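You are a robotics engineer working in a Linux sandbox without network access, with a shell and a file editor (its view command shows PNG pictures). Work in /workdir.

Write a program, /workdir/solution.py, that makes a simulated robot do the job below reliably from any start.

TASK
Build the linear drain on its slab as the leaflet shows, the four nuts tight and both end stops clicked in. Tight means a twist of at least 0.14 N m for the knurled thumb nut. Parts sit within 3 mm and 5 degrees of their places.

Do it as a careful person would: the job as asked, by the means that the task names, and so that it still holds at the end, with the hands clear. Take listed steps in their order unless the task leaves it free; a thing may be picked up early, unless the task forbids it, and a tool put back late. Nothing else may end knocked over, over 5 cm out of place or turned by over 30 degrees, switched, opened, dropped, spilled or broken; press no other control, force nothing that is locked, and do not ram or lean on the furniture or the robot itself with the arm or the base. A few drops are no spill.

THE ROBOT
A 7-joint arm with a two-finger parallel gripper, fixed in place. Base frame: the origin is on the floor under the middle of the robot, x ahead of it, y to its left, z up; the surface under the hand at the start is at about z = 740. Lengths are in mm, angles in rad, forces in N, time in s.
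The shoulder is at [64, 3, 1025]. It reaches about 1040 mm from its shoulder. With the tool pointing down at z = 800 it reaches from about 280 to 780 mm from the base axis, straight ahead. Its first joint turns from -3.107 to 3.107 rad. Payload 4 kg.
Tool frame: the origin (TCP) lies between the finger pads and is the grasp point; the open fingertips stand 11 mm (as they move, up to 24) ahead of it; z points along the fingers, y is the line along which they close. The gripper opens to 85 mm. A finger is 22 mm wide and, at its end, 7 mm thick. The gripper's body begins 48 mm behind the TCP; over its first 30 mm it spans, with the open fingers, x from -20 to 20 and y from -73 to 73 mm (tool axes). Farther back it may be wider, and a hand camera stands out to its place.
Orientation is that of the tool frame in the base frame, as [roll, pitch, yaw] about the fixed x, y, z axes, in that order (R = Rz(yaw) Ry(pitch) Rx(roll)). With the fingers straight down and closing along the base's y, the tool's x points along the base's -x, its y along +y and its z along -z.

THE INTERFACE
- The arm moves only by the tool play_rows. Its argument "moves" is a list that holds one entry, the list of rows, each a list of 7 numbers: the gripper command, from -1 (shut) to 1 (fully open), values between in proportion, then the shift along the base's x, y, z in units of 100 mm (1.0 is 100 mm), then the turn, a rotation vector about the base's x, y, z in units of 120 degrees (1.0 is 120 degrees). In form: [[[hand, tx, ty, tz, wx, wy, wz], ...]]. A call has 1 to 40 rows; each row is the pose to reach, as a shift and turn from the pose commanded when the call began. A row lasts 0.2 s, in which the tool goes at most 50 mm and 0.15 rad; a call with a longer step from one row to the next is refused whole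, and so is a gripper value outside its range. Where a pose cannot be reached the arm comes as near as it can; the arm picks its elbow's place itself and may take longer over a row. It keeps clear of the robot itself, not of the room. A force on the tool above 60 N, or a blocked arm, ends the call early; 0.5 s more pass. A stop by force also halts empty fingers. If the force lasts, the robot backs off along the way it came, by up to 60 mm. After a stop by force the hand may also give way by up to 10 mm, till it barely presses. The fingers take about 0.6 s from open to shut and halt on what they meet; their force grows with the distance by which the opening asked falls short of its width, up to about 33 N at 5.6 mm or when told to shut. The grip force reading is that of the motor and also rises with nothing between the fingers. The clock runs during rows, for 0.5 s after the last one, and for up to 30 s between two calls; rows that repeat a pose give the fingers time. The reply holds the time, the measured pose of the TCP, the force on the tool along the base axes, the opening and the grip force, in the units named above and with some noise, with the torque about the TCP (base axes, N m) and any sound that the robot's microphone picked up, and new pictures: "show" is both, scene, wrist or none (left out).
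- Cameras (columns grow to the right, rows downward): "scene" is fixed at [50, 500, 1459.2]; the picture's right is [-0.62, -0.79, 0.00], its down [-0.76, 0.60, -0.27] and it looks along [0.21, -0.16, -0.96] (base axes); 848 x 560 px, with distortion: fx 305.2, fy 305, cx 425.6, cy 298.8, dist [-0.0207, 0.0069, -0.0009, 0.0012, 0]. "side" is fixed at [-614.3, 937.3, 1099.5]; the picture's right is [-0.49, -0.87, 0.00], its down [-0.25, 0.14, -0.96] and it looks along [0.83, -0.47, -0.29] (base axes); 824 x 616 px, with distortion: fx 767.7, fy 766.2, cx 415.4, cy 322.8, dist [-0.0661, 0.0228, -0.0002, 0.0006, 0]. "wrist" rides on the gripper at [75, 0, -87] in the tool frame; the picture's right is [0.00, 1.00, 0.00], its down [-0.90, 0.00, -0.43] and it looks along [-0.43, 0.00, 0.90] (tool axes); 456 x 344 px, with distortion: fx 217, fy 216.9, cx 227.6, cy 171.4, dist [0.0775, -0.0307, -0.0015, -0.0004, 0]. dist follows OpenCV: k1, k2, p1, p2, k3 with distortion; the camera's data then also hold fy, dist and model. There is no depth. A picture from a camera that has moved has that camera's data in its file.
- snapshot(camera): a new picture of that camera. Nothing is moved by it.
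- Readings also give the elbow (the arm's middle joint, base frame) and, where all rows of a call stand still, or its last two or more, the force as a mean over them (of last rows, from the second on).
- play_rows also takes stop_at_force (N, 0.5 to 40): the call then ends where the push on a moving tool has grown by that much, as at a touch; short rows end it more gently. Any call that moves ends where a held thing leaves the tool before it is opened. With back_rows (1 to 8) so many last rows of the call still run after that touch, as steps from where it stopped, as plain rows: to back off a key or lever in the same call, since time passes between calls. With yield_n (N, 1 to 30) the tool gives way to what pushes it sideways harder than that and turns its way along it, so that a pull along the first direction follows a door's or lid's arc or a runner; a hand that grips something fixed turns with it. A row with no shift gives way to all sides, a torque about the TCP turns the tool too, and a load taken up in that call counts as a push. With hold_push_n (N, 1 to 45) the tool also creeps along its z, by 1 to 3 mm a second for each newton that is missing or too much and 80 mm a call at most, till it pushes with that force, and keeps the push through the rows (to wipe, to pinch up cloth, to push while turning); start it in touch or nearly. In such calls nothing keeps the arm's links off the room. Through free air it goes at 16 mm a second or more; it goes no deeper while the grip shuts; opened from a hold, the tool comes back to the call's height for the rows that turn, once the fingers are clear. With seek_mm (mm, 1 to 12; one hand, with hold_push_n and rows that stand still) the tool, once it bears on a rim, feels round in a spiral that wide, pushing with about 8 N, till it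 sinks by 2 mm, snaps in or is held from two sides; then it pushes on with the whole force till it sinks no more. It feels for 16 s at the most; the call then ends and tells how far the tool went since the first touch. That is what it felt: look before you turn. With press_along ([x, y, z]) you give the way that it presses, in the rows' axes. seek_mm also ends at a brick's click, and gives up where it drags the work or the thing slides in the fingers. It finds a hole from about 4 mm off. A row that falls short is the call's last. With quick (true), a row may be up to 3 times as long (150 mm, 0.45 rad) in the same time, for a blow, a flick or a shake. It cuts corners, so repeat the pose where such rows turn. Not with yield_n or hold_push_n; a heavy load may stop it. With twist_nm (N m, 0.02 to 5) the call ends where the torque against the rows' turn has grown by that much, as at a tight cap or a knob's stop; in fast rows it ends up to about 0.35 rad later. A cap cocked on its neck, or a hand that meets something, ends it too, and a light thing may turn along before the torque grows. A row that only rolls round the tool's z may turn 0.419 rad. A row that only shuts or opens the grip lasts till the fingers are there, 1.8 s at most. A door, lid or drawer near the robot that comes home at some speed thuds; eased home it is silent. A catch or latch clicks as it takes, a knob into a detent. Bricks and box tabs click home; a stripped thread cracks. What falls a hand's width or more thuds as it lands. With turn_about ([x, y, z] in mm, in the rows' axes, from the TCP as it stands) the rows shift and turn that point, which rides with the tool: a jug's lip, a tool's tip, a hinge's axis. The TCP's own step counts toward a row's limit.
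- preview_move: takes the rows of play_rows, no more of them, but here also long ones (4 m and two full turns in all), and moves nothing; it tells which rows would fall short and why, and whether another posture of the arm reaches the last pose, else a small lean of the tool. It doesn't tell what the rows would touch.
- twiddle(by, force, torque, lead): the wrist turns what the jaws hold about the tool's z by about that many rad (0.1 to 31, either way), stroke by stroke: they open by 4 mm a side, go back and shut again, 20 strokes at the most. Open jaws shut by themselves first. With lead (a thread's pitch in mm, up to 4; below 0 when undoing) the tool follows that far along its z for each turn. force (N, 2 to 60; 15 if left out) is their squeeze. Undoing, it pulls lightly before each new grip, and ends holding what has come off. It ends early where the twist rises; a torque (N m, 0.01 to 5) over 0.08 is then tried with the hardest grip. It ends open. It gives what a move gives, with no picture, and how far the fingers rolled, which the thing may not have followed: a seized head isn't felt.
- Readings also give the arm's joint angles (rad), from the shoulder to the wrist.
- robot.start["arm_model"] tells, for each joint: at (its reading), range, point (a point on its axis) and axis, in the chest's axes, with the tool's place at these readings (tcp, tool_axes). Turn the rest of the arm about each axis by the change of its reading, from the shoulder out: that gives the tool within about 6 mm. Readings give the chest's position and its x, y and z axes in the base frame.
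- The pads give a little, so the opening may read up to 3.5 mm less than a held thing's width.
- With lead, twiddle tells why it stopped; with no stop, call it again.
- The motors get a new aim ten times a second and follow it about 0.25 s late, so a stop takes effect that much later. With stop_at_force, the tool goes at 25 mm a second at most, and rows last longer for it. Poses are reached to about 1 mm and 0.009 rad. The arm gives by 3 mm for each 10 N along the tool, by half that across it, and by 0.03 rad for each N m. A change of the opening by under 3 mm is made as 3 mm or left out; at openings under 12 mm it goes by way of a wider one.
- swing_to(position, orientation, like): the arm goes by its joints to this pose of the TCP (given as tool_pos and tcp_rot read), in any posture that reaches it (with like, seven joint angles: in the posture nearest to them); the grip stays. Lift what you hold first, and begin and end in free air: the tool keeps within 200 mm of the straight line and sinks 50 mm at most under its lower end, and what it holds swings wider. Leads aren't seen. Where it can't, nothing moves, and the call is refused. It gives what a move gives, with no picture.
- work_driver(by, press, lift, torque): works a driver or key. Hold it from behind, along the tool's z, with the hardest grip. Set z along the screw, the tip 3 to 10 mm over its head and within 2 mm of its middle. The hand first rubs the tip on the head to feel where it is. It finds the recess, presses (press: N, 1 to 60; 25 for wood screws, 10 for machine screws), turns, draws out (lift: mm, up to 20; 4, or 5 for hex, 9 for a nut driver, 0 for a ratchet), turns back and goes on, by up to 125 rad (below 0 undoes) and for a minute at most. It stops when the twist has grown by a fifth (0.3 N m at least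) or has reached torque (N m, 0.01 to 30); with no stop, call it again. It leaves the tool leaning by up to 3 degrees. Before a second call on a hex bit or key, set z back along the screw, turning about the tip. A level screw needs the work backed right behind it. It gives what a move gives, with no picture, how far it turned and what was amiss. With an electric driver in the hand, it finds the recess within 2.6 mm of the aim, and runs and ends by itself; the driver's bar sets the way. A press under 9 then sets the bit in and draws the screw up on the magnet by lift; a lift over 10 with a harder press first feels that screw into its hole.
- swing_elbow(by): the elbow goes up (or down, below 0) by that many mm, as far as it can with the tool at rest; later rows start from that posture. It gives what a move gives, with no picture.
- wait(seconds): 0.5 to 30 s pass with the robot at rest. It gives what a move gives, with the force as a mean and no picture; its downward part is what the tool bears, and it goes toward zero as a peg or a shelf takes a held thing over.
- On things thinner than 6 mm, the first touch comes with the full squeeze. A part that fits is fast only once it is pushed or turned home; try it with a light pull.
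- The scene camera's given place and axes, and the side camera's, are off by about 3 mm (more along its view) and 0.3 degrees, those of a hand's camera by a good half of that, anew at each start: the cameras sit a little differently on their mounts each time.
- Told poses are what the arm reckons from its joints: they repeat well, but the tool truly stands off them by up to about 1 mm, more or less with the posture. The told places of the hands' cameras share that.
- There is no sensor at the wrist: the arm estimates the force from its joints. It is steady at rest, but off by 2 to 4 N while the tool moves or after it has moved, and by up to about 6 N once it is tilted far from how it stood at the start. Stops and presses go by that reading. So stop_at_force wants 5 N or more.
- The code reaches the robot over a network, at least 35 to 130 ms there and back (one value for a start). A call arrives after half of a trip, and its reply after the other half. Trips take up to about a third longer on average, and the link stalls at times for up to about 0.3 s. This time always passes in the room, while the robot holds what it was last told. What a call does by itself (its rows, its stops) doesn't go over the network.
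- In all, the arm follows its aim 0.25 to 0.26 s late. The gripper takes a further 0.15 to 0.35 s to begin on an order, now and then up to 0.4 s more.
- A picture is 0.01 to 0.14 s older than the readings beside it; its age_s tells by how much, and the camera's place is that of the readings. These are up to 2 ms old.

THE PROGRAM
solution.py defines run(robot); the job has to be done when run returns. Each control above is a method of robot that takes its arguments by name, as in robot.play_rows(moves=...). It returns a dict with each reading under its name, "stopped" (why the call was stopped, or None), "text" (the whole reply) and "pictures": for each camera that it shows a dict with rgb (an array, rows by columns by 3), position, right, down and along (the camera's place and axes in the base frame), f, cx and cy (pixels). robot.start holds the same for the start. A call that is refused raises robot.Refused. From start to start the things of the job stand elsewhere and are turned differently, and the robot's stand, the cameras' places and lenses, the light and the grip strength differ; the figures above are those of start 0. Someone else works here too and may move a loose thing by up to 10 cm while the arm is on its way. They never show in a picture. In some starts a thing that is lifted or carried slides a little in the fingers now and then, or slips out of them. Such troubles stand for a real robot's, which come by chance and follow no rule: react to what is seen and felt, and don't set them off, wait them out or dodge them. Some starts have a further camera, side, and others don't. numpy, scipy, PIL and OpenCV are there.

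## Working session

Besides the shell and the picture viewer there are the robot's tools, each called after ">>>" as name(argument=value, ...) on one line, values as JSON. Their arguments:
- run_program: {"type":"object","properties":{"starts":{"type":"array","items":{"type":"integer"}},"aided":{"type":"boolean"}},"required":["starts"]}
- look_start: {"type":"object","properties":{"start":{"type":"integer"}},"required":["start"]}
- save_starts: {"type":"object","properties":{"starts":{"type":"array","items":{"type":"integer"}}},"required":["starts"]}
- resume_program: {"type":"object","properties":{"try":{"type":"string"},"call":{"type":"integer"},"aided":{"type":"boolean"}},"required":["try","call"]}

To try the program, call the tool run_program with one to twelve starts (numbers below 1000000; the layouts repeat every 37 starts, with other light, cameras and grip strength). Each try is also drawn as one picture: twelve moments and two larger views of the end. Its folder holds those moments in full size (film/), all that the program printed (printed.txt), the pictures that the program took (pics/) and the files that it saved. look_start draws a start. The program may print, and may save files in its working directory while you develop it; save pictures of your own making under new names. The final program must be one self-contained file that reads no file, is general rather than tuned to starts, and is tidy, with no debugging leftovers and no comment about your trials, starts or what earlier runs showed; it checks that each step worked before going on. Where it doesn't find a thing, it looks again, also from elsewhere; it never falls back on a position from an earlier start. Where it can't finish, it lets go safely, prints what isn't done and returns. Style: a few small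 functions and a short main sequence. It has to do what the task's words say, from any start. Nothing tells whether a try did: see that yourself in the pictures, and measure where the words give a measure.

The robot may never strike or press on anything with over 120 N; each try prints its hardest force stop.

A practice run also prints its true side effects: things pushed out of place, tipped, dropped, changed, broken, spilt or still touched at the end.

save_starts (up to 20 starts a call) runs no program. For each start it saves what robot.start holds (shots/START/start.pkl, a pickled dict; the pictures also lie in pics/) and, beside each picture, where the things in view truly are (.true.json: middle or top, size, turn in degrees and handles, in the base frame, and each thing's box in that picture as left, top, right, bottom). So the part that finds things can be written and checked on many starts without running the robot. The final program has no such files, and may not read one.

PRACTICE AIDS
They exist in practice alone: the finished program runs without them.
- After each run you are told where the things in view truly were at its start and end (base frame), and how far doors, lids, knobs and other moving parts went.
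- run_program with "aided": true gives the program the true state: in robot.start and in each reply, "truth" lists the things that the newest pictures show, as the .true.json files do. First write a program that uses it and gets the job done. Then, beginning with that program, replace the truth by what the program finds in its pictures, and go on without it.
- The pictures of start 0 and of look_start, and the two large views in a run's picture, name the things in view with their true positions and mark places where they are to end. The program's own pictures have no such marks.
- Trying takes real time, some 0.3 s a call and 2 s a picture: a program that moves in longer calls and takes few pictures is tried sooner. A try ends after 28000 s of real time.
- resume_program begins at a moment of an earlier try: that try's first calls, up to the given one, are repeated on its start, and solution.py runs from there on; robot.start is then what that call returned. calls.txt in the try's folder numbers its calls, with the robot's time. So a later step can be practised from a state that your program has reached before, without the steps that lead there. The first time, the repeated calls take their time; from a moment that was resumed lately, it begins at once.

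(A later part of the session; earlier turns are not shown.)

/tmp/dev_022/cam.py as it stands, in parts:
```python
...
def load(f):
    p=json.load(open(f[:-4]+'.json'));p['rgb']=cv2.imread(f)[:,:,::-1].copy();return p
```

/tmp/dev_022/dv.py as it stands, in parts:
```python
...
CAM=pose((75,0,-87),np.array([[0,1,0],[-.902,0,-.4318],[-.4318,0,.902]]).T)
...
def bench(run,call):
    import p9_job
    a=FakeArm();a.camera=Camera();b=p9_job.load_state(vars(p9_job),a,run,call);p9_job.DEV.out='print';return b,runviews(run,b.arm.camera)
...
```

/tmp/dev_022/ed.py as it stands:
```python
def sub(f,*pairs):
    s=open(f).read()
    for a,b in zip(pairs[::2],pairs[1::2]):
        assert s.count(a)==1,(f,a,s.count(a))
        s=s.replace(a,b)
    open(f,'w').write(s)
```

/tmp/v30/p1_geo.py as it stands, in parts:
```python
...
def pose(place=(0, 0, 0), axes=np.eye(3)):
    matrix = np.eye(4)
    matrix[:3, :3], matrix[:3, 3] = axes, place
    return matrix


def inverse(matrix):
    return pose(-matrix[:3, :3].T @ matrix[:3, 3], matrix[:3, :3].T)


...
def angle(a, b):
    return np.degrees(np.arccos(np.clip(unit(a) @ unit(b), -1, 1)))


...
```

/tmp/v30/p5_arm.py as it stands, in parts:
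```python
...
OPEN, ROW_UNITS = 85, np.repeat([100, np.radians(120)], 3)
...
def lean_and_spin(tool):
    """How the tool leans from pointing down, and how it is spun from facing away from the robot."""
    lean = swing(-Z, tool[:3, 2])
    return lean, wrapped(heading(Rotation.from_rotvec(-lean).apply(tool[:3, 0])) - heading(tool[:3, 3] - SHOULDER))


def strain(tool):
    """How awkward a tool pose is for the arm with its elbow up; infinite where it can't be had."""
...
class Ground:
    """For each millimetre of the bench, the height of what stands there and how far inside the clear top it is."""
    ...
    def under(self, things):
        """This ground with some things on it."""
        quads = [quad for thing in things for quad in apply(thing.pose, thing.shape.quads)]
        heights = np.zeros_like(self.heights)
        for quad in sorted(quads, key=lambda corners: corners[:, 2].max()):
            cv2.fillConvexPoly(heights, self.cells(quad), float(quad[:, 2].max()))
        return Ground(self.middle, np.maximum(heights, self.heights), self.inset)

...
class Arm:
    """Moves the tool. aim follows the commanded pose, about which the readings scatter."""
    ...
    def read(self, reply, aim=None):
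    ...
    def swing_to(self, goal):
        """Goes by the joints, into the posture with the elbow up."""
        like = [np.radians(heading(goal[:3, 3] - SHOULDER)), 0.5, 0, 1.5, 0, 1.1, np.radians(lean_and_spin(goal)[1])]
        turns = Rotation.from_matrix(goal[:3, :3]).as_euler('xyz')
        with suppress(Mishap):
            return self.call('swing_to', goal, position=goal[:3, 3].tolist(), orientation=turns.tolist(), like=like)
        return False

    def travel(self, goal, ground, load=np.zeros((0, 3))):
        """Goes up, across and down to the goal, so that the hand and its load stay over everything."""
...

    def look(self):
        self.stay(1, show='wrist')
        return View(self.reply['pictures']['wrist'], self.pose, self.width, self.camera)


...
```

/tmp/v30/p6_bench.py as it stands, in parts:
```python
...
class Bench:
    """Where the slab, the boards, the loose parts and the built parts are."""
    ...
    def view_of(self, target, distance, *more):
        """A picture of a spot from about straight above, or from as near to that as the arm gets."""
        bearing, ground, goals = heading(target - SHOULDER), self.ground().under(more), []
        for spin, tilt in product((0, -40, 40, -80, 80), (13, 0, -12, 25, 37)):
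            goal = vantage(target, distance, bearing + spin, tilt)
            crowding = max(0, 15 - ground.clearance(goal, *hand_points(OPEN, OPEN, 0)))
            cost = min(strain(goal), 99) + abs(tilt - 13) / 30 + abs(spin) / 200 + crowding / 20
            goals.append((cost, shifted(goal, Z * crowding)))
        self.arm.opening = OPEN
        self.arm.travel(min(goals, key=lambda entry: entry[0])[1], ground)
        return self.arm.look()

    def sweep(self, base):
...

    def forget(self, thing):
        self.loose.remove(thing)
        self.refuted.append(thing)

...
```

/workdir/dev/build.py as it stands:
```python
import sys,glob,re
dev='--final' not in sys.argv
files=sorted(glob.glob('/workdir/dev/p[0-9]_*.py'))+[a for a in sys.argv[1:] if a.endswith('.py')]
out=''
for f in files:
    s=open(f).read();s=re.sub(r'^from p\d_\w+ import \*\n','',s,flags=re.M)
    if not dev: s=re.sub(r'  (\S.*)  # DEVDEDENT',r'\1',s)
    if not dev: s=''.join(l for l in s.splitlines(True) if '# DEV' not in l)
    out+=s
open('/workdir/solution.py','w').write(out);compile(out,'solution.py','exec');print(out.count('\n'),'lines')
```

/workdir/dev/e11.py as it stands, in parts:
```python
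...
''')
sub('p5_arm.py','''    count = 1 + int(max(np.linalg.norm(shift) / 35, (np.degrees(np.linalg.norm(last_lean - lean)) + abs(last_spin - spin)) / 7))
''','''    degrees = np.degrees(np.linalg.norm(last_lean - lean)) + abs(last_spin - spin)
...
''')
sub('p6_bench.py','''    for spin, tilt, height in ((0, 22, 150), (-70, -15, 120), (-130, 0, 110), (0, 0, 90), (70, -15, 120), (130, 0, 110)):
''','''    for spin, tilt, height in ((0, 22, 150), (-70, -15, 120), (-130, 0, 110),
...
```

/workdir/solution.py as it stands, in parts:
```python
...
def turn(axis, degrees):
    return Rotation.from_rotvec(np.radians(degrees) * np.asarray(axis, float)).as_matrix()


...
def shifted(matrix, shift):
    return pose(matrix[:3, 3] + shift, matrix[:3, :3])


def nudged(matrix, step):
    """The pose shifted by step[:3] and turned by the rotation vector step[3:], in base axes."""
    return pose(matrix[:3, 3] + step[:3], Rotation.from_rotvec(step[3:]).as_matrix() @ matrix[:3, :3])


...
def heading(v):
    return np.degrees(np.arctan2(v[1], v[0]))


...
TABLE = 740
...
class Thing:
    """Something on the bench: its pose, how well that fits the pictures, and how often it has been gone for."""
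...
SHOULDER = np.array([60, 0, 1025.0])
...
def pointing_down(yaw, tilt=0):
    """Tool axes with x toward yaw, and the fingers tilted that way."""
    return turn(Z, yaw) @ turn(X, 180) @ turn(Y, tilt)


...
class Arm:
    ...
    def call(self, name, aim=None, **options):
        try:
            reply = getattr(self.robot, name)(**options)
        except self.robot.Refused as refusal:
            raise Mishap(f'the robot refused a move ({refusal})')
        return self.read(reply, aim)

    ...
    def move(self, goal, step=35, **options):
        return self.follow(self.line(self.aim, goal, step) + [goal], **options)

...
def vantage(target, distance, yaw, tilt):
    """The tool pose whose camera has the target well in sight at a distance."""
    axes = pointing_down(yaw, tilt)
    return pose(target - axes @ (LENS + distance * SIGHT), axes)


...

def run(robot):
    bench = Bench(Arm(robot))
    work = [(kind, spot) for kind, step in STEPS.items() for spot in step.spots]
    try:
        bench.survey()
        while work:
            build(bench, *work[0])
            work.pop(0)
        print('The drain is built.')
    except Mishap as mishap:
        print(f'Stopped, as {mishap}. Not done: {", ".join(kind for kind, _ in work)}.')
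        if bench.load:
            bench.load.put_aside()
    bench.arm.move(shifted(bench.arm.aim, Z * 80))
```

```bash
cd /workdir/runs; grep -hE "^ #.*play_rows" 02[1-9]_*/log.txt | grep -oE "q \[[^]]*\]" | tr -d 'q[]' | python3 -c "
import sys,numpy as np
np.set_printoptions(precision=1,suppress=True,linewidth=150)
Q=np.loadtxt(sys.stdin);print(Q.shape);print(np.percentile(Q,[0,0.1,1,50,99,99.9,100],axis=0))"; python3 - <<'E'
import pickle,glob
f=sorted(glob.glob('/workdir/shots/*/start.pkl'))[0]
s=pickle.load(open(f,'rb'));m=s['arm_model']
print(m if not isinstance(m,dict) else {k:(v if k!='joints' else [(j['range']) for j in v]) for k,v in m.items()})
E
```

```text
(41193, 7)
[[-1.5  0.  -2.1  0.  -1.3 -0.2 -3.1]
 [-0.9  0.1 -1.4  0.2 -1.   0.3 -3. ]
 [-0.7  0.3 -1.   0.6 -0.6  0.3 -2.8]
 [ 0.8  0.8 -0.2  1.4  0.1  0.9 -0.1]
 [ 1.7  1.5  0.6  2.3  0.7  1.5  2. ]
 [ 1.9  1.7  1.4  2.4  1.2  1.7  2.1]
 [ 1.9  1.7  1.5  2.5  2.   1.8  2.3]]
{'at': [2.22599, -0.75241, 1.38719, 1.64358, 0.74072, 1.64166, 2.30034], 'range': [[-3.05433, 3.05433], [-2.19911, 2.19911], [-3.05433, 3.05433], [0.03491, 2.53073], [-3.05433, 3.05433], [-2.04204, 2.04204], [-3.05433, 3.05433]], 'point': [[60.0, 0.0, -128.4], [64.3, 3.3, 0.0], [156.9, -106.9, 153.6], [240.8, -217.9, 311.4], [376.0, -60.3, 330.6], [446.4, 18.4, 338.1], [446.6, 18.4, 170.7]], 'axis': [[0.0, 0.0, 1.0], [-0.7929, -0.6093, 0.0], [-0.4164, 0.5419, -0.73], [-0.5821, 0.4579, 0.672], [-0.6663, -0.7423, -0.0713], [-0.7441, 0.6681, -0.0015], [-0.0015, 0.0006, 1.0]], 'slides': [False, False, False, False, False, False, False], 'tcp': [446.8, 18.4, 28.6], 'tool_axes': [[-1.0, 0.0021, -0.0015], [0.0021, 1.0, -0.0006], [0.0015, -0.0006, -1.0]]}
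```

```bash
cd /workdir/runs; grep -HE -B3 -A4 "out of reach" 02[1-9]_*/log.txt | cut -c1-330; grep -HE -B4 -A3 "did not get (round|there)" 02[1-9]_*/log.txt | cut -c1-300;  grep -HE "^short" 02[1-9]_*/log.txt | awk '{gsub(/[\[\]]/,""); if (($2*$2+$3*$3)>36) print}' | head -20
```

```text
021_start87/log.txt- #411 play_rows {'stop_at_force': 8} t1628.3 [131.7 722.6 775.3] F [0.3 -3. -0.1] w 60.30 g 0.10 q [1.5 1.4 -0.2 0.3 0.2 1.5 -0.7] 
021_start87/log.txt- #412 play_rows t1629.9 [131.7 722.7 775.5] F [-0.2 -2. 2.9] w 45.50 g 40.90 q [1.5 1.4 -0.2 0.3 0.2 1.5 -0.7] mean force: [0.44, -2.36, 0.89] 
021_start87/log.txt- #413 play_rows t1631.0 [131.7 722.4 790.3] F [-0.8 -2.2 -2.6] w 45.50 g 40.60 q [1.5 1.4 -0.2 0.2 0.2 1.5 -0.7] 
021_start87/log.txt: #414 play_rows t1632.5 [131.9 721.3 848.8] F [0.1 -1.5 -1.3] w 45.50 g 41.10 q [1.5 1.4 -0.2 0. 0.2 1.7 -0.6] out of reach, approached as far as the arm can: row 2 (row 2: joint 4 at its end (1 is at the shoulder); short by 12.0 mm and 0.0 rad) 
021_start87/log.txt-short [157.61 -163.4 9.87]
021_start87/log.txt-MISHAP the arm did not get there with the carrier
021_start87/log.txt- #415 play_rows t1634.7 [131.4 718.5 872.8] F [-0.5 -2.6 0.] w 45.50 g 40.80 q [1.5 1.3 -0. 0. 0. 1.8 -0.6] 
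021_start87/log.txt- #416 play_rows {'stop_at_force': 6} t1643.8 [131.8 721.2 776.2] F [1.3 -2.1 -1.1] w 45.50 g 40.80 q [1.6 1.4 1.3 0.4 -1.3 1.6 -0.5] 
--
024_start133/log.txt-found slab [542. -190. 756.] 0.07 <slab [676.4 -270.5 760.] z[0. 0. 1.] x135.1 s0.49>
024_start133/log.txt-found slab [504. -57. 756.] 0.05 <slab [646. -240.2 760.] z[0. 0. 1.] x135.1 s0.50>
024_start133/log.txt-found slab [561. 380. 756.] 0.04 <slab [0. 0. 0.] z[0. 0. 1.] x0.0 s0.00>
024_start133/log.txt: #9 play_rows t54.4 [-39.8 322.6 1102.5] F [1. 1.1 0.2] w 85.20 g 0.00 q [-0.2 0.1 -2.1 1.7 0.1 1.3 -0.1] out of reach, approached as far as the arm can: row 24 (row 24: the arm would meet the robot's body; short by 12.0 mm and 0.017 rad) 
024_start133/log.txt-short [-129.54 74.63 -15.16]
024_start133/log.txt- #10 swing_to t60.2 [384.2 -324.6 1087.2] F [0.4 1.2 0.] w 85.20 g 0.00 q [-1. 0.2 -0.2 1.6 0.1 1.2 -0.] 
024_start133/log.txt- #11 play_rows {'show': 'wrist'} t61.0 [384.4 -324.1 1087.3] F [0.4 1.1 0.] w 85.20 g 0.10 q [-1. 0.2 -0.2 1.6 0.1 1.2 -0.] mean force: [0.44, 1.24, -0.02] 
024_start133/log.txt-found slab [541.7 -348.7 756.] 0.34 <slab [469.7 -385. 760.] z[0. -0. 1.] x134.8 s0.34>
021_start87/log.txt- #412 play_rows t1629.9 [131.7 722.7 775.5] F [-0.2 -2. 2.9] w 45.50 g 40.90 q [1.5 1.4 -0.2 0.3 0.2 1.5 -0.7] mean force: [0.44, -2.36, 0.89] 
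021_start87/log.txt- #413 play_rows t1631.0 [131.7 722.4 790.3] F [-0.8 -2.2 -2.6] w 45.50 g 40.60 q [1.5 1.4 -0.2 0.2 0.2 1.5 -0.7] 
021_start87/log.txt- #414 play_rows t1632.5 [131.9 721.3 848.8] F [0.1 -1.5 -1.3] w 45.50 g 41.10 q [1.5 1.4 -0.2 0. 0.2 1.7 -0.6] out of reach, approached as far as the arm can: row 2 (row 2: joint 4 at its end (1 is at the shoulder); short by 12.0 mm and 0.0 rad) 
021_start87/log.txt-short [157.61 -163.4 9.87]
021_start87/log.txt:MISHAP the arm did not get there with the carrier
021_start87/log.txt- #415 play_rows t1634.7 [131.4 718.5 872.8] F [-0.5 -2.6 0.] w 45.50 g 40.80 q [1.5 1.3 -0. 0. 0. 1.8 -0.6] 
021_start87/log.txt- #416 play_rows {'stop_at_force': 6} t1643.8 [131.8 721.2 776.2] F [1.3 -2.1 -1.1] w 45.50 g 40.80 q [1.6 1.4 1.3 0.4 -1.3 1.6 -0.5] 
021_start87/log.txt- #417 play_rows {'stop_at_force': 6} t1645.3 [131.7 719.8 775.6] F [0. -1.7 1.2] w 45.50 g 40.90 q [1.6 1.4 1.3 0.4 -1.3 1.6 -0.5] stopped in row 2: the force on the tool changed by as much as was asked STOP
--
024_start129/log.txt-refit <nut [608.9 102.8 764.9] z[-0. -0. 1.] x92.4 s0.90> [-0.25 -0.48 0.02 0. -0. 2.43]
024_start129/log.txt-refit <nut [609.1 102.9 765.] z[0. 0. 1.] x91.3 s0.96> [0.15 0.14 0.09 -0. 0. -1.1]
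024_start129/log.txt- #270 play_rows t1118.7 [608.8 102.9 808.6] F [-0.8 -0.9 -0.8] w 36.40 g 0.00 q [0.3 0.8 0.2 1.4 -0.1 0.9 0.2] mean force: [-0.81, -0.9, -0.89] 
024_start129/log.txt- #271 play_rows {'stop_at_force': 8} t1120.3 [610.2 103.2 801.7] F [0.3 -0.2 -0.9] w 36.40 g 0.30 q [0.3 0.8 0.1 1.4 -0.1 0.9 0.2] stopped in row 5: the force on the tool changed by as much as was asked STOP
024_start129/log.txt:MISHAP the fingers did not get round the nut
024_start129/log.txt- #272 play_rows t1121.5 [610.2 103.2 801.6] F [0.6 -0.2 -2.1] w 40.50 g 0.00 q [0.3 0.8 0.1 1.4 -0.1 0.9 0.2] mean force: [0.6, -0.15, -1.8] 
024_start129/log.txt- #273 play_rows t1123.0 [610.1 102.9 831.4] F [-1.5 0.9 -1.9] w 40.50 g 0.00 q [0.3 0.8 0.2 1.4 -0.1 1. 0.2] 
024_start129/log.txt- #274 play_rows t1127.0 [363.9 408.4 946.5] F [0.3 2.7 0.2] w 85.30 g 0.00 q [0.9 0.4 -0.1 1.7 0. 0.8 -0.] mean force: [0.05, 2.72, 0.16] 
021_start87/log.txt:short 157.61 -163.4 9.87
021_start96/log.txt:short 4.9 -4.6 4.2
022_start99/log.txt:short 7.9 -5.8 12.87
023_start114/log.txt:short 6.1 1.7 17.7
024_start133/log.txt:short -129.54 74.63 -15.16
026_start1014/log.txt:short 6.55 4.65 0.79
026_start1014/log.txt:short -6.2 -4.95 -0.6
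```

```bash
cd /workdir/dev; python3 - <<'E'
from dv import *
from p5_arm import *
F=sorted(glob.glob('/workdir/runs/030_start155/pics/*_wrist.png'))
o=[]
for f in F[:74]:
    j=json.load(open(f[:-3]+'json'));T=pose(j['position'],Rotation.from_matrix(np.array([j['right'],j['down'],j['along']]).T).as_matrix())@inverse(CAM)
    o.append(f"{f[-13:-10]} {T[:3,3].round().astype(int)} t{angle(T[:3,2],-Z):.0f} s{lean_and_spin(T)[1]:.0f}")
for k in range(0,len(o),4): print(' | '.join(o[k:k+4]))
E
head -12 /workdir/runs/030_start155/calls.txt; python3 - <<'E'
import cv2,numpy as np,glob
F=sorted(glob.glob('/workdir/runs/030_start155/film/*.png'));print(F, cv2.imread(F[0]).shape)
ims=[cv2.imread(F[k])[:420,100:620] for k in (3,4,6,7,8,10)]
cv2.imwrite('/workdir/dev/m1.png',np.vstack([np.hstack(ims[:3]),np.hstack(ims[3:])]))
E
```

```text
000 [ 480  136 1033] t0 s162 | 003 [ 308  432 1088] t14 s-0 | 005 [362 409 900] t22 s-0 | 008 [425 445 877] t15 s-67
010 [395 454 871] t0 s-130 | 013 [395 455 851] t0 s-0 | 015 [378 480 877] t15 s67 | 018 [395 454 870] t0 s130
022 [ 535  199 1059] t13 s-0 | 025 [ 154  590 1058] t13 s-0 | 028 [583 319 895] t13 s-0 | 030 [510 251 895] t13 s-0
033 [431 176 895] t13 s0 | 035 [540  78 895] t13 s0 | 038 [619 150 895] t13 s-0 | 040 [691 217 895] t13 s-0
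043 [475 240 833] t13 s-0 | 046 [478 214 832] t13 s0 | 048 [515 259 806] t0 s-2 | 056 [375 464 828] t0 s4
065 [363 409 837] t13 s-0 | 068 [382 210 837] t13 s-46 | 070 [435 198 815] t0 s1 | 077 [495 433 857] t0 s0
084 [457 395 834] t13 s-0 | 087 [535  42 837] t13 s0 | 089 [588  48 814] t0 s-7 | 096 [415 352 857] t0 s-0
104 [377 315 834] t13 s-0 | 106 [465  89 837] t13 s-0 | 109 [518 101 815] t0 s0 | 116 [375 554 857] t0 s-0
123 [347 507 834] t13 s-0 | 125 [395 112 829] t0 s0 | 127 [438 132 788] t30 s27 | 134 [617  78 789] t60 s97
140 [559  87 837] t13 s0 | 142 [613  95 815] t0 s5 | 149 [295 474 857] t0 s-4 | 156 [271 425 835] t13 s-0
158 [121 622 952] t13 s-0 | 160 [127 677 832] t0 s-39 | 167 [395 454 849] t0 s81 | 175 [362 409 912] t13 s-0
177 [514 119 835] t13 s-0 | 179 [566 133 811] t0 s-4 | 186 [496 433 858] t0 s-0 | 194 [457 395 870] t13 s-0
214 [476 154 835] t13 s-0 | 216 [527 173 811] t0 s1 | 223 [416 354 859] t0 s-0 | 230 [377 315 871] t13 s-0
251 [492  56 832] t13 s0 | 253 [541  60 806] t0 s19 | 259 [588 108 792] t0 s-86 | 264 [426 200 833] t13 s-0
266 [461 229 806] t25 s140 | 273 [648  10 777] t65 s74 | 278 [598  23 823] t13 s-0 | 280 [652  26 798] t0 s1
286 [375 553 859] t0 s-0 | 294 [348 507 871] t13 s-0 | 313 [536  92 833] t13 s-0 | 315 [585 115 806] t25 s94
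322 [593  88 790] t65 s96 | 327 [537  93 835] t13 s-0 | 329 [590 103 811] t0 s4 | 335 [295 473 858] t0 s-4
343 [271 425 871] t13 s0 | 362 [574 244 838] t13 s0 | 364 [623 267 814] t0 s19 | 370 [488 362 869] t0 s5
378 [446 326 871] t13 s-0 | 384 [525 288 826] t13 s0
1 8.0 s swing_to
2 8.8 s play_rows
3 12.1 s play_rows
4 12.9 s play_rows
5 16.5 s play_rows
6 17.2 s play_rows
7 20.4 s play_rows
8 21.2 s play_rows
9 25.8 s play_rows
10 26.6 s play_rows
11 29.7 s play_rows
12 30.5 s play_rows
['/workdir/runs/030_start155/film/00_0s.png', '/workdir/runs/030_start155/film/01_51s.png', '/workdir/runs/030_start155/film/02_110s.png', '/workdir/runs/030_start155/film/03_166s.png', '/workdir/runs/030_start155/film/04_241s.png', '/workdir/runs/030_start155/film/05_336s.png', '/workdir/runs/030_start155/film/06_477s.png', '/workdir/runs/030_start155/film/07_781s.png', '/workdir/runs/030_start155/film/08_1154s.png', '/workdir/runs/030_start155/film/09_1534s.png', '/workdir/runs/030_start155/film/10_1702s.png', '/workdir/runs/030_start155/film/11_1894s.png'] (400, 640, 3)
```

View /workdir/dev/m1.png

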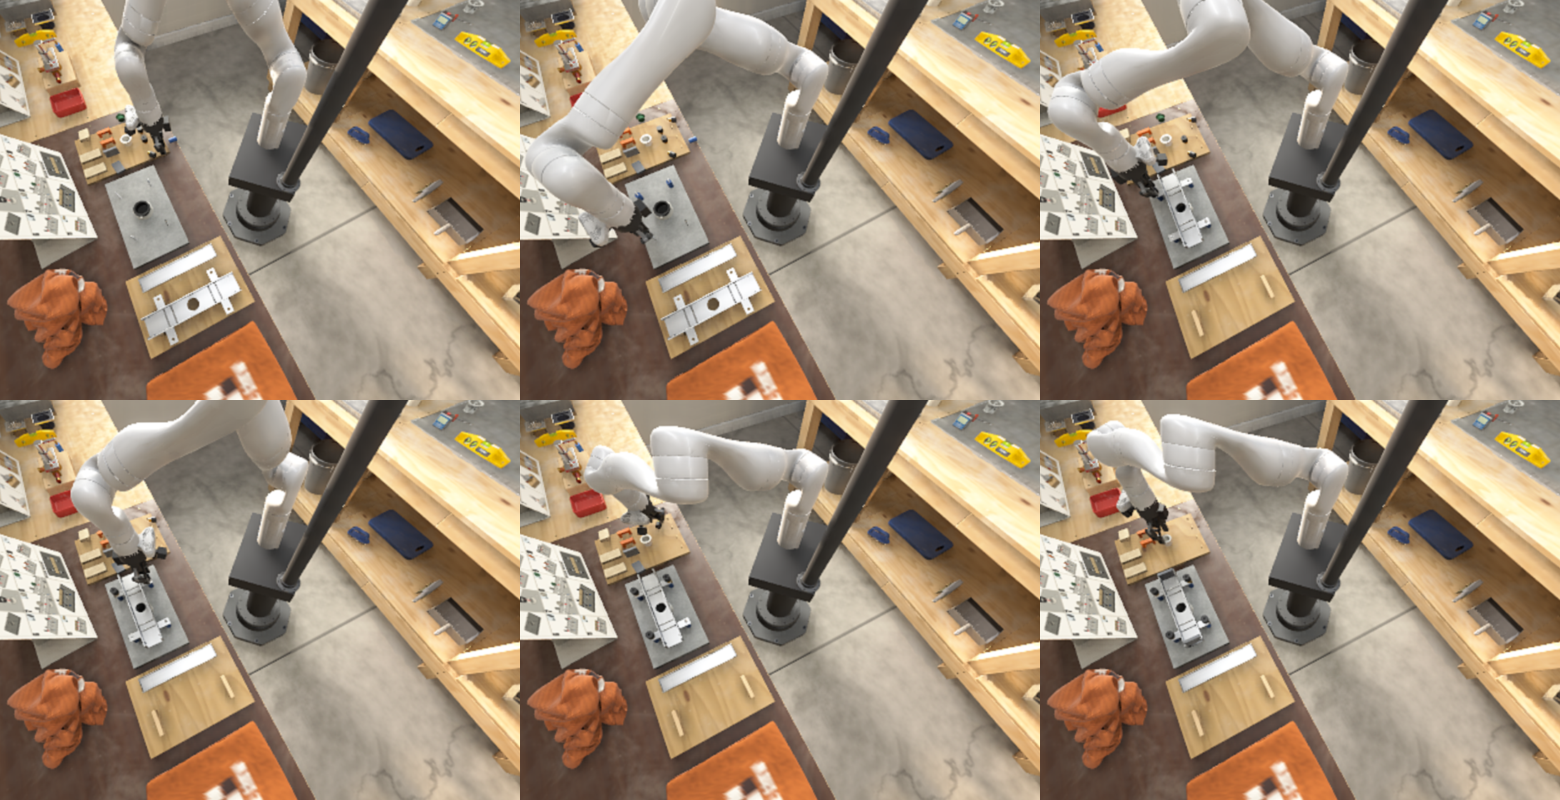

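```bash
cd /workdir/dev; python3 - <<'E'
from dv import *
from p5_arm import *
F=sorted(glob.glob('/workdir/runs/030_start155/pics/*_wrist.png'))
P=[]
for f in F:
    n=int(f[-13:-10])
    if n in (251,253,259,264,266,273,278,280,286,294,313,315,322,327,329,335,343,362,384):
        j=json.load(open(f[:-3]+'json'));T=pose(j['position'],Rotation.from_matrix(np.array([j['right'],j['down'],j['along']]).T).as_matrix())@inverse(CAM)
        P.append((n,T.round(5).tolist()))
src=open('/tmp/final_030.py').read()
src=src[:src.index('def run(robot):')]+f'''
POSES={P!r}
np.set_printoptions(precision=2,suppress=True,linewidth=200)
def tell(arm,*a):
    print(*a,arm.arrived,arm.pose[:3,3].round(),'spin',round(np.radians(lean_and_spin(arm.pose)[1]),2),np.array(arm.reply['joint angles']),np.round(arm.reply['elbow']),arm.reply['stopped'] or '')
def run(robot):
    arm=Arm(robot);g=Ground(np.array([400,450,790.]))
    for n,T in POSES:
        T=np.array(T);T[:3,:3]=Rotation.from_matrix(T[:3,:3]).as_matrix()
        arm.travel(shifted(T,Z*45),g);tell(arm,n,round(strain(T),2))
'''
open('/workdir/solution.py','w').write(src)
E
```

```text
(no output)
```

>>> resume_program(try="030_start155", call=2)

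```text
start 155: the program ran to its end; ended at 87 s after 19 calls; force stops 0; side effects: none; picture: runs/031_start155/film.png
truly, at the start (base frame, mm): outlet seal middle [523.0, 267.0, 763.0], turned 140.0 degrees; height sleeve middle [436.0, 197.0, 768.0], turned -71.0 degrees; height sleeve middle [431.0, 124.0, 748.0], turned 136.0 degrees; height sleeve middle [519.0, 100.0, 768.0], turned -18.0 degrees; height sleeve middle [590.0, 47.0, 768.0], turned -169.0 degrees; drain channel middle [127.0, 676.0, 779.0], turned 45.0 degrees; support bridge middle [663.0, 228.0, 766.0], turned -45.0 degrees; support bridge middle [703.0, 188.0, 766.0], turned -45.0 degrees; odour trap middle [594.0, 198.0, 765.0], turned -45.0 degrees; hair sieve middle [689.0, 86.0, 757.0], turned -141.0 degrees; tile carrier middle [212.0, 591.0, 756.0], turned 45.0 degrees; stone strip middle [647.0, 357.0, 758.0], turned 45.0 degrees; stone strip middle [700.0, 304.0, 758.0], turned 45.0 degrees; stone strip middle [783.0, 219.0, 757.0], turned -43.0 degrees; knurled thumb nut middle [474.0, 225.0, 763.0], turned -14.0 degrees; knurled thumb nut middle [528.0, 172.0, 766.0], turned -45.0 degrees
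truly, at the end (base frame, mm): outlet seal middle [523.0, 267.0, 763.0], turned 140.0 degrees; height sleeve middle [436.0, 197.0, 768.0], turned -71.0 degrees; height sleeve middle [431.0, 124.0, 748.0], turned 136.0 degrees; height sleeve middle [515.0, 131.0, 768.0], turned -21.0 degrees; height sleeve middle [590.0, 47.0, 768.0], turned -169.0 degrees; drain channel middle [127.0, 676.0, 779.0], turned 45.0 degrees; support bridge middle [663.0, 228.0, 766.0], turned -45.0 degrees; support bridge middle [703.0, 188.0, 766.0], turned -45.0 degrees; odour trap middle [594.0, 198.0, 765.0], turned -45.0 degrees; hair sieve middle [689.0, 86.0, 757.0], turned -141.0 degrees; tile carrier middle [212.0, 591.0, 756.0], turned 45.0 degrees; stone strip middle [647.0, 357.0, 758.0], turned 45.0 degrees; stone strip middle [700.0, 304.0, 758.0], turned 45.0 degrees; stone strip middle [783.0, 219.0, 757.0], turned -43.0 degrees; knurled thumb nut middle [474.0, 225.0, 763.0], turned -14.0 degrees; knurled thumb nut middle [528.0, 172.0, 766.0], turned -45.0 degrees
251 0.13 True [492.  56. 877.] spin 0.01 [ 0.28  0.39  0.21  2.04 -0.19  0.5   0.2 ] [ 214.   39. 1414.] 
253 0.03 True [541.  60. 851.] spin 0.33 [ 0.2   0.62  0.13  1.66 -0.11  0.86  0.43] [ 303.   44. 1365.] 
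259 0.14 True [589. 108. 837.] spin -1.51 [ 0.53  0.81  0.59  1.47 -0.5   1.03 -1.12] [ 328.  149. 1313.] 
264 0.29 True [426. 200. 878.] spin -0.01 [ 0.6   0.35  0.12  2.1  -0.08  0.47  0.07] [ 182.   77. 1420.] 
266 1.16 True [461. 229. 851.] spin 2.45 [ 0.68  0.49 -0.08  2.08  0.95  0.47  1.37] [ 218.  121. 1396.] 
273 1.24 True [648.  10. 822.] spin 1.29 [-0.98  1.55 -1.25  1.31  0.22  0.93  1.63] [ 286. -355. 1038.] 
278 0.0 True [598.  23. 868.] spin 0.0 [-0.1   0.6  -0.21  1.7   0.2   0.64 -0.17] [ 294.  -28. 1373.] 
280 0.0 True [652.  26. 843.] spin 0.03 [-0.06  0.87 -0.21  1.2   0.18  1.09 -0.09] [ 380.  -24. 1297.] 
286 0.0 True [375. 553. 904.] spin -0.0 [ 0.9   0.94 -0.4   0.88  0.32  1.37 -0.16] [ 274.  262. 1275.] 
294 0.0 True [347. 508. 916.] spin -0.0 [ 0.75  0.67 -0.51  1.46  0.41  0.89 -0.31] [ 252.  172. 1357.] 
313 0.0 True [536.  93. 877.] spin -0.0 [-0.01  0.5  -0.28  1.87  0.26  0.59 -0.23] [ 258.   -7. 1396.] 
315 0.16 True [585. 115. 852.] spin 1.63 [ 0.22  0.83 -0.43  1.44  0.81  1.19  0.9 ] [ 362.   61. 1311.] 
322 1.16 True [594.  88. 834.] spin 1.66 [-0.67  1.47 -1.07  1.04  0.05  1.4   1.9 ] [ 383. -266. 1073.] 
327 0.0 True [537.  93. 880.] spin -0.0 [ 0.07  0.48 -0.16  1.86  0.14  0.58 -0.13] [ 252.    9. 1399.] 
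329 0.01 True [589. 103. 855.] spin 0.06 [ 0.09  0.73 -0.18  1.44  0.14  0.98 -0.04] [ 340.   19. 1338.] 
335 0.01 True [294. 473. 903.] spin -0.07 [ 0.89  0.68 -0.38  1.41  0.27  1.1  -0.28] [ 229.  200. 1354.] 
343 0.0 True [272. 425. 916.] spin -0.0 [ 0.8   0.43 -0.42  1.84  0.29  0.7  -0.26] [ 185.  120. 1408.] 
362 0.0 True [574. 244. 883.] spin 0.0 [ 0.29  0.64 -0.23  1.56  0.2   0.74 -0.15] [ 300.   67. 1364.] 
384 0.0 True [524. 288. 872.] spin 0.0 [ 0.4   0.61 -0.24  1.66  0.23  0.67 -0.19] [ 283.   89. 1370.]
```

```bash
cd /workdir/dev; python3 - <<'E'
src=open('/tmp/final_030.py').read()
src=src[:src.index('def run(robot):')]+f'''
np.set_printoptions(precision=2,suppress=True,linewidth=200)
def tell(arm,*a):
    rest=[l for l in arm.reply['text'].split('\\n') if not l.startswith(('chest','elbow','joint','time','tool_pos','tcp_rot','wrist_','width','gripper_f','mean')) and l.strip()]
    print(*a,arm.arrived,arm.pose[:3,3].round(),'spin',round(np.radians(lean_and_spin(arm.pose)[1]),2),np.array(arm.reply['joint angles']),np.round(arm.reply['elbow']),rest)
def run(robot):
    arm=Arm(robot);g=Ground(np.array([400,450,790.]))
    tell(arm,'start')
    arm.move(shifted(arm.aim,Z*40));tell(arm,'up')
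    arm.travel(pose((680,85,850),pointing_down(-90,0)),g);tell(arm,'spin')
    arm.travel(pose((400,300,900),pointing_down(37,13)),g);tell(arm,'back')
'''
open('/workdir/solution.py','w').write(src)
E
```

```text
(no output)
```

>>> resume_program(try="030_start155", call=529)

```text
start 155: the program ran to its end; ended at 1845 s after 3 calls; force stops 0; side effects: none; picture: runs/032_start155/film.png
truly, at the start (base frame, mm): outlet seal middle [523.0, 267.0, 763.0], turned 140.0 degrees; height sleeve middle [436.0, 197.0, 768.0], turned -71.0 degrees; height sleeve middle [431.0, 124.0, 748.0], turned 136.0 degrees; height sleeve middle [519.0, 100.0, 768.0], turned -18.0 degrees; height sleeve middle [590.0, 47.0, 768.0], turned -169.0 degrees; drain channel middle [127.0, 676.0, 779.0], turned 45.0 degrees; support bridge middle [663.0, 228.0, 766.0], turned -45.0 degrees; support bridge middle [703.0, 188.0, 766.0], turned -45.0 degrees; odour trap middle [594.0, 198.0, 765.0], turned -45.0 degrees; hair sieve middle [689.0, 86.0, 757.0], turned -141.0 degrees; tile carrier middle [212.0, 591.0, 756.0], turned 45.0 degrees; stone strip middle [647.0, 357.0, 758.0], turned 45.0 degrees; stone strip middle [700.0, 304.0, 758.0], turned 45.0 degrees; stone strip middle [783.0, 219.0, 757.0], turned -43.0 degrees; knurled thumb nut middle [474.0, 225.0, 763.0], turned -14.0 degrees; knurled thumb nut middle [528.0, 172.0, 766.0], turned -45.0 degrees
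truly, at the end (base frame, mm): outlet seal middle [396.0, 452.0, 779.0], turned 171.0 degrees; height sleeve middle [496.0, 433.0, 776.0], turned -54.0 degrees; height sleeve middle [296.0, 473.0, 776.0], turned -71.0 degrees; height sleeve middle [375.0, 553.0, 776.0], turned 27.0 degrees; height sleeve middle [416.0, 352.0, 776.0], turned -123.0 degrees; drain channel middle [396.0, 452.0, 795.0], turned 135.0 degrees; support bridge middle [663.0, 228.0, 766.0], turned -45.0 degrees; support bridge middle [703.0, 188.0, 766.0], turned -45.0 degrees; odour trap middle [396.0, 452.0, 790.0], turned -17.0 degrees; hair sieve middle [689.0, 86.0, 757.0], turned -141.0 degrees; tile carrier middle [212.0, 591.0, 756.0], turned 45.0 degrees; stone strip middle [647.0, 357.0, 758.0], turned 45.0 degrees; stone strip middle [700.0, 304.0, 758.0], turned 45.0 degrees; stone strip middle [784.0, 219.0, 757.0], turned -43.0 degrees; knurled thumb nut middle [376.0, 552.0, 809.0], turned -69.0 degrees; knurled thumb nut middle [416.0, 352.0, 809.0], turned -47.0 degrees
start False [670.  78. 812.] spin -0.58 [ 0.48  1.39  1.55  1.03  1.61 -1.84 -3.06] [ 434.  181. 1095.] ['out of reach, approached as far as the arm can: row 11 (row 11: joint 7 at its end (1 is at the shoulder); short by 5.0 mm and 0.087 rad)']
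up False [670.  80. 822.] spin -0.58 [ 0.48  1.41  1.62  1.03  1.55 -1.89 -3.06] [ 434.  182. 1088.] ['out of reach, approached as far as the arm can: row 1 (row 1: joint 7 at its end (1 is at the shoulder); short by 10.0 mm and 0.0 rad)']
spin False [670.  81. 822.] spin -0.58 [ 0.48  1.4   1.62  1.03  1.55 -1.89 -3.06] [ 434.  183. 1089.] ['out of reach, approached as far as the arm can: row 3 (row 3: joint 7 at its end (1 is at the shoulder); short by 3.0 mm and 0.087 rad)']
back True [400. 300. 900.] spin -0.08 [ 1.6   1.19  1.87  1.98  1.83 -1.57 -2.05] [  61.  393. 1175.] []
```

```bash
cd /workdir/dev; python3 - <<'E'
src=open('/tmp/final_030.py').read()
src=src[:src.index('def run(robot):')]+f'''
np.set_printoptions(precision=2,suppress=True,linewidth=200)
def tell(arm,*a):
    rest=[l for l in arm.reply['text'].split('\\n') if not l.startswith(('chest','elbow','joint','time','tool_pos','tcp_rot','wrist_','width','gripper_f','mean')) and l.strip()]
    print(*a,arm.reply['time'],arm.arrived,arm.pose[:3,3].round(),'spin',round(np.radians(lean_and_spin(arm.pose)[1]),2),np.array(arm.reply['joint angles']),np.round(arm.reply['elbow']),rest)
def swing(a,b,old=swing): return old(a,b)
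def run(robot):
    arm=Arm(robot);g=Ground(np.array([400,450,790.]))
    arm.travel(nudged(arm.aim,np.r_[0,0,100,-0.2*arm.reply['joint angles'][6]*Z]),g);tell(arm,'up')
    for dist,tilt in ((450,14),(450,35),(450,55)):
        goal=vantage(np.array([396,452,760.]),dist,53,tilt) if tilt<20 else pose((330,360,1050),pointing_down(53,tilt))
        arm.travel(goal,g);tell(arm,'high',tilt)
        like=[np.radians(heading(goal[:3, 3] - SHOULDER)), 0.5, 0, 1.5, 0, 1.1, 0]
        try:
            arm.call('swing_to', goal, position=goal[:3, 3].tolist(), orientation=Rotation.from_matrix(goal[:3, :3]).as_euler('xyz').tolist(), like=like)
            tell(arm,'swung')
        except Mishap as m: print(m)
        if arm.reply['joint angles'][5]>0: break
'''
open('/workdir/solution.py','w').write(src)
E
```

```text
(no output)
```

>>> resume_program(try="030_start155", call=529)

```text
start 155: the program ran to its end; ended at 1860 s after 3 calls; force stops 0; side effects: none; picture: runs/033_start155/film.png
truly, at the start (base frame, mm): outlet seal middle [523.0, 267.0, 763.0], turned 140.0 degrees; height sleeve middle [436.0, 197.0, 768.0], turned -71.0 degrees; height sleeve middle [431.0, 124.0, 748.0], turned 136.0 degrees; height sleeve middle [519.0, 100.0, 768.0], turned -18.0 degrees; height sleeve middle [590.0, 47.0, 768.0], turned -169.0 degrees; drain channel middle [127.0, 676.0, 779.0], turned 45.0 degrees; support bridge middle [663.0, 228.0, 766.0], turned -45.0 degrees; support bridge middle [703.0, 188.0, 766.0], turned -45.0 degrees; odour trap middle [594.0, 198.0, 765.0], turned -45.0 degrees; hair sieve middle [689.0, 86.0, 757.0], turned -141.0 degrees; tile carrier middle [212.0, 591.0, 756.0], turned 45.0 degrees; stone strip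 middle [647.0, 357.0, 758.0], turned 45.0 degrees; stone strip middle [700.0, 304.0, 758.0], turned 45.0 degrees; stone strip middle [783.0, 219.0, 757.0], turned -43.0 degrees; knurled thumb nut middle [474.0, 225.0, 763.0], turned -14.0 degrees; knurled thumb nut middle [528.0, 172.0, 766.0], turned -45.0 degrees
truly, at the end (base frame, mm): outlet seal middle [396.0, 452.0, 779.0], turned 171.0 degrees; height sleeve middle [496.0, 433.0, 776.0], turned -54.0 degrees; height sleeve middle [296.0, 473.0, 776.0], turned -71.0 degrees; height sleeve middle [375.0, 553.0, 776.0], turned 27.0 degrees; height sleeve middle [416.0, 352.0, 776.0], turned -123.0 degrees; drain channel middle [396.0, 452.0, 795.0], turned 135.0 degrees; support bridge middle [663.0, 228.0, 766.0], turned -45.0 degrees; support bridge middle [703.0, 188.0, 766.0], turned -45.0 degrees; odour trap middle [396.0, 452.0, 790.0], turned -17.0 degrees; hair sieve middle [689.0, 86.0, 757.0], turned -141.0 degrees; tile carrier middle [212.0, 591.0, 756.0], turned 45.0 degrees; stone strip middle [647.0, 357.0, 758.0], turned 45.0 degrees; stone strip middle [700.0, 304.0, 758.0], turned 45.0 degrees; stone strip middle [784.0, 219.0, 757.0], turned -43.0 degrees; knurled thumb nut middle [376.0, 552.0, 809.0], turned -69.0 degrees; knurled thumb nut middle [416.0, 352.0, 809.0], turned -47.0 degrees
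up 1842.5 True [670.  78. 912.] spin 0.03 [ 0.37  1.2   1.35  0.68  1.92 -1.95 -2.7 ] [ 432.  132. 1172.] []
high 14 1847.1 True [ 360.  403. 1107.] spin -0.01 [ 1.77  0.72  1.74  1.4   2.24 -1.63 -2.44] [  15.  279. 1337.] []
swung 1860.1 True [ 359.  403. 1107.] spin -0.01 [ 0.91  0.27 -0.03  1.37  0.02  1.25 -0.02] [ 133.   85. 1430.] []
```

```bash
cd /workdir/dev; python3 - <<'E'
from ed import sub
sub('p5_arm.py',"""    def look(self):
""","""    def unflip(self, high, ground):
        \"\"\"Brings back a wrist that has flipped over and can't roll freely, by a swing high above the bench.\"\"\"
        self.travel(nudged(self.aim, np.r_[100 * Z, -0.2 * self.reply['joint angles'][6] * Z]), ground)
        self.travel(high, ground)
        if self.pose[2, 3] > TABLE + 250:
            self.swing_to(high)

    def look(self):
""")
sub('p6_bench.py',"""        self.arm.opening = OPEN
        self.arm.travel(min(goals, key=lambda entry: entry[0])[1], ground)
        return self.arm.look()
""","""        arm, goal = self.arm, min(goals, key=lambda entry: entry[0])[1]
        arm.opening = OPEN
        arm.travel(goal, ground)
        if arm.reply['joint angles'][5] < 0:
            arm.unflip(vantage(self.slab.place, 450, heading(self.slab.place - SHOULDER), 14), ground)
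            arm.travel(goal, ground)
        return arm.look()
""")
E
python3 build.py --final; cp ../solution.py /tmp/final_031.py
cd /workdir/runs; grep -hE "^ #.*'show'" 02[1-9]_*/log.txt | grep -oE "q \[[^]]*\]" | tr -d 'q[]' | awk '{if($6<0.25)n++; if(m==""||$6<m)m=$6} END{print NR, n, m}'
cd /workdir/dev; python3 - <<'E'
src=open('/tmp/final_031.py').read()
src=src[:src.index('def run(robot):')]+f'''
np.set_printoptions(precision=2,suppress=True,linewidth=200)
def tell(arm,*a):
    print(*a,arm.reply['time'],arm.arrived,arm.pose[:3,3].round(),'spin',round(np.radians(lean_and_spin(arm.pose)[1]),2),np.array(arm.reply['joint angles']),np.round(arm.reply['elbow']))
def run(robot):
    b=Bench(Arm(robot));b.slab=Thing('slab',pose((396,452,760),turn(Z,-45)));b.room=Ground(np.array([396,452,770.])).under([b.slab,Thing('channel',pose((396,452,805),turn(Z,-45)))])
    b.arm.move(shifted(b.arm.aim,Z*30),8);tell(b.arm,'up')
    b.view_of(b.slab.place,290);tell(b.arm,'view')
    b.arm.travel(pose((680,85,850),pointing_down(-90,0)),b.room);tell(b.arm,'spin')
'''
open('/workdir/solution.py','w').write(src)
E
```

```text
1667 lines
10041 6 -0.1
```

>>> resume_program(try="030_start155", call=529)

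```text
start 155: the program ran to its end; ended at 1876 s after 8 calls; force stops 0; side effects: none; picture: runs/034_start155/film.png
truly, at the start (base frame, mm): outlet seal middle [523.0, 267.0, 763.0], turned 140.0 degrees; height sleeve middle [436.0, 197.0, 768.0], turned -71.0 degrees; height sleeve middle [431.0, 124.0, 748.0], turned 136.0 degrees; height sleeve middle [519.0, 100.0, 768.0], turned -18.0 degrees; height sleeve middle [590.0, 47.0, 768.0], turned -169.0 degrees; drain channel middle [127.0, 676.0, 779.0], turned 45.0 degrees; support bridge middle [663.0, 228.0, 766.0], turned -45.0 degrees; support bridge middle [703.0, 188.0, 766.0], turned -45.0 degrees; odour trap middle [594.0, 198.0, 765.0], turned -45.0 degrees; hair sieve middle [689.0, 86.0, 757.0], turned -141.0 degrees; tile carrier middle [212.0, 591.0, 756.0], turned 45.0 degrees; stone strip middle [647.0, 357.0, 758.0], turned 45.0 degrees; stone strip middle [700.0, 304.0, 758.0], turned 45.0 degrees; stone strip middle [783.0, 219.0, 757.0], turned -43.0 degrees; knurled thumb nut middle [474.0, 225.0, 763.0], turned -14.0 degrees; knurled thumb nut middle [528.0, 172.0, 766.0], turned -45.0 degrees
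truly, at the end (base frame, mm): outlet seal middle [396.0, 452.0, 779.0], turned 171.0 degrees; height sleeve middle [496.0, 433.0, 776.0], turned -54.0 degrees; height sleeve middle [296.0, 473.0, 776.0], turned -71.0 degrees; height sleeve middle [375.0, 553.0, 776.0], turned 27.0 degrees; height sleeve middle [416.0, 352.0, 776.0], turned -123.0 degrees; drain channel middle [396.0, 452.0, 795.0], turned 135.0 degrees; support bridge middle [663.0, 228.0, 766.0], turned -45.0 degrees; support bridge middle [703.0, 188.0, 766.0], turned -45.0 degrees; odour trap middle [396.0, 452.0, 790.0], turned -17.0 degrees; hair sieve middle [689.0, 86.0, 757.0], turned -141.0 degrees; tile carrier middle [212.0, 591.0, 756.0], turned 45.0 degrees; stone strip middle [647.0, 357.0, 758.0], turned 45.0 degrees; stone strip middle [700.0, 304.0, 758.0], turned 45.0 degrees; stone strip middle [784.0, 219.0, 757.0], turned -43.0 degrees; knurled thumb nut middle [376.0, 552.0, 809.0], turned -69.0 degrees; knurled thumb nut middle [416.0, 352.0, 809.0], turned -47.0 degrees
up 1840.5 False [670.  80. 822.] spin -0.58 [ 0.48  1.35  1.51  1.03  1.65 -1.83 -3.06] [ 431.  179. 1109.]
view 1867.5 True [363. 408. 949.] spin -0.0 [ 0.88  0.41 -0.07  1.69  0.04  0.81 -0.04] [ 172.  126. 1410.]
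spin 1875.5 True [680.  85. 850.] spin -1.71 [ 0.36  0.95  0.53  1.06 -0.46  1.23 -1.44] [ 385.  116. 1267.]
```

```bash
cd /workdir/dev; python3 - <<'E'
from ed import sub
sub('p6_bench.py',"""    def forget(self, thing):
        self.loose.remove(thing)
""","""    def forget(self, thing):
        self.loose = [other for other in self.loose if other is not thing]
""")
E
python3 build.py --final; cd ..; cp solution.py /tmp/final_031.py; python3 -c "import solution"; awk 'length>120' solution.py; grep -nE "DEV|devlog|note\(|open\(|pickle|truth" solution.py; grep -nE "#" solution.py | cut -c1-150; diff /tmp/final_030.py solution.py; tail -22 solution.py
```

```text
1667 lines
21:# ---------------------------------------------------------------- geometry
157:# ---------------------------------------------------------------- what the things look like
227:# The palm with the wrist, the camera, the box opposite it and the arm's own camera.
232:# ---------------------------------------------------------------- pictures and fitting
234:# Ranges of warmth, greenness and lightness, as logarithms against the slab's grey.
399:# ---------------------------------------------------------------- finding things
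634:# ---------------------------------------------------------------- the arm and the room around it
835:# ---------------------------------------------------------------- knowing the bench
1060:# ---------------------------------------------------------------- choosing grasps
1062:# held is the part's pose in tool axes and goal its pose where it is let go.
1065:# For building, a part is held from above: its width there, the tool's yaws and tilts on it,
1066:# and where the fingertips are from its middle, across the grip and upward. The seal is held by its wall.
1081:# For moving a part or turning it over, it is pinched along one of its axes: the width, the axis and the place.
1251:# ---------------------------------------------------------------- taking, carrying and letting go
1454:# ---------------------------------------------------------------- the job
1456:# For each kind, in the leaflet's order: what it is built on, where its underside sits on that, how high over its seat
1457:# it first meets something, the push that it is given, and the places on its top where its height is felt afterwards.
816a817,823
>     def unflip(self, high, ground):
>         """Brings back a wrist that has flipped over and can't roll freely, by a swing high above the bench."""
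>         self.travel(nudged(self.aim, np.r_[100 * Z, -0.2 * self.reply['joint angles'][6] * Z]), ground)
>         self.travel(high, ground)
>         if self.pose[2, 3] > TABLE + 250:
>             self.swing_to(high)
> 
959,961c966,972
<         self.arm.opening = OPEN
<         self.arm.travel(min(goals, key=lambda entry: entry[0])[1], ground)
<         return self.arm.look()
---
>         arm, goal = self.arm, min(goals, key=lambda entry: entry[0])[1]
>         arm.opening = OPEN
>         arm.travel(goal, ground)
>         if arm.reply['joint angles'][5] < 0:
>             arm.unflip(vantage(self.slab.place, 450, heading(self.slab.place - SHOULDER), 14), ground)
>             arm.travel(goal, ground)
>         return arm.look()
1011c1022
<         self.loose.remove(thing)
---
>         self.loose = [other for other in self.loose if other is not thing]
        try:
            return attempt(bench, kind, spot)
        except Mishap as mishap:
            if bench.mishaps == TRIES - 1:
                raise
            print(f'Trying again, as {mishap}.')


def run(robot):
    bench = Bench(Arm(robot))
    work = [(kind, spot) for kind, step in STEPS.items() for spot in step.spots]
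    try:
        bench.survey()
        while work:
            build(bench, *work[0])
            work.pop(0)
        print('The drain is built.')
    except Mishap as mishap:
        print(f'Stopped, as {mishap}. Not done: {", ".join(kind for kind, _ in work)}.')
        if bench.load:
            bench.load.put_aside()
    bench.arm.move(shifted(bench.arm.aim, Z * 80))
```

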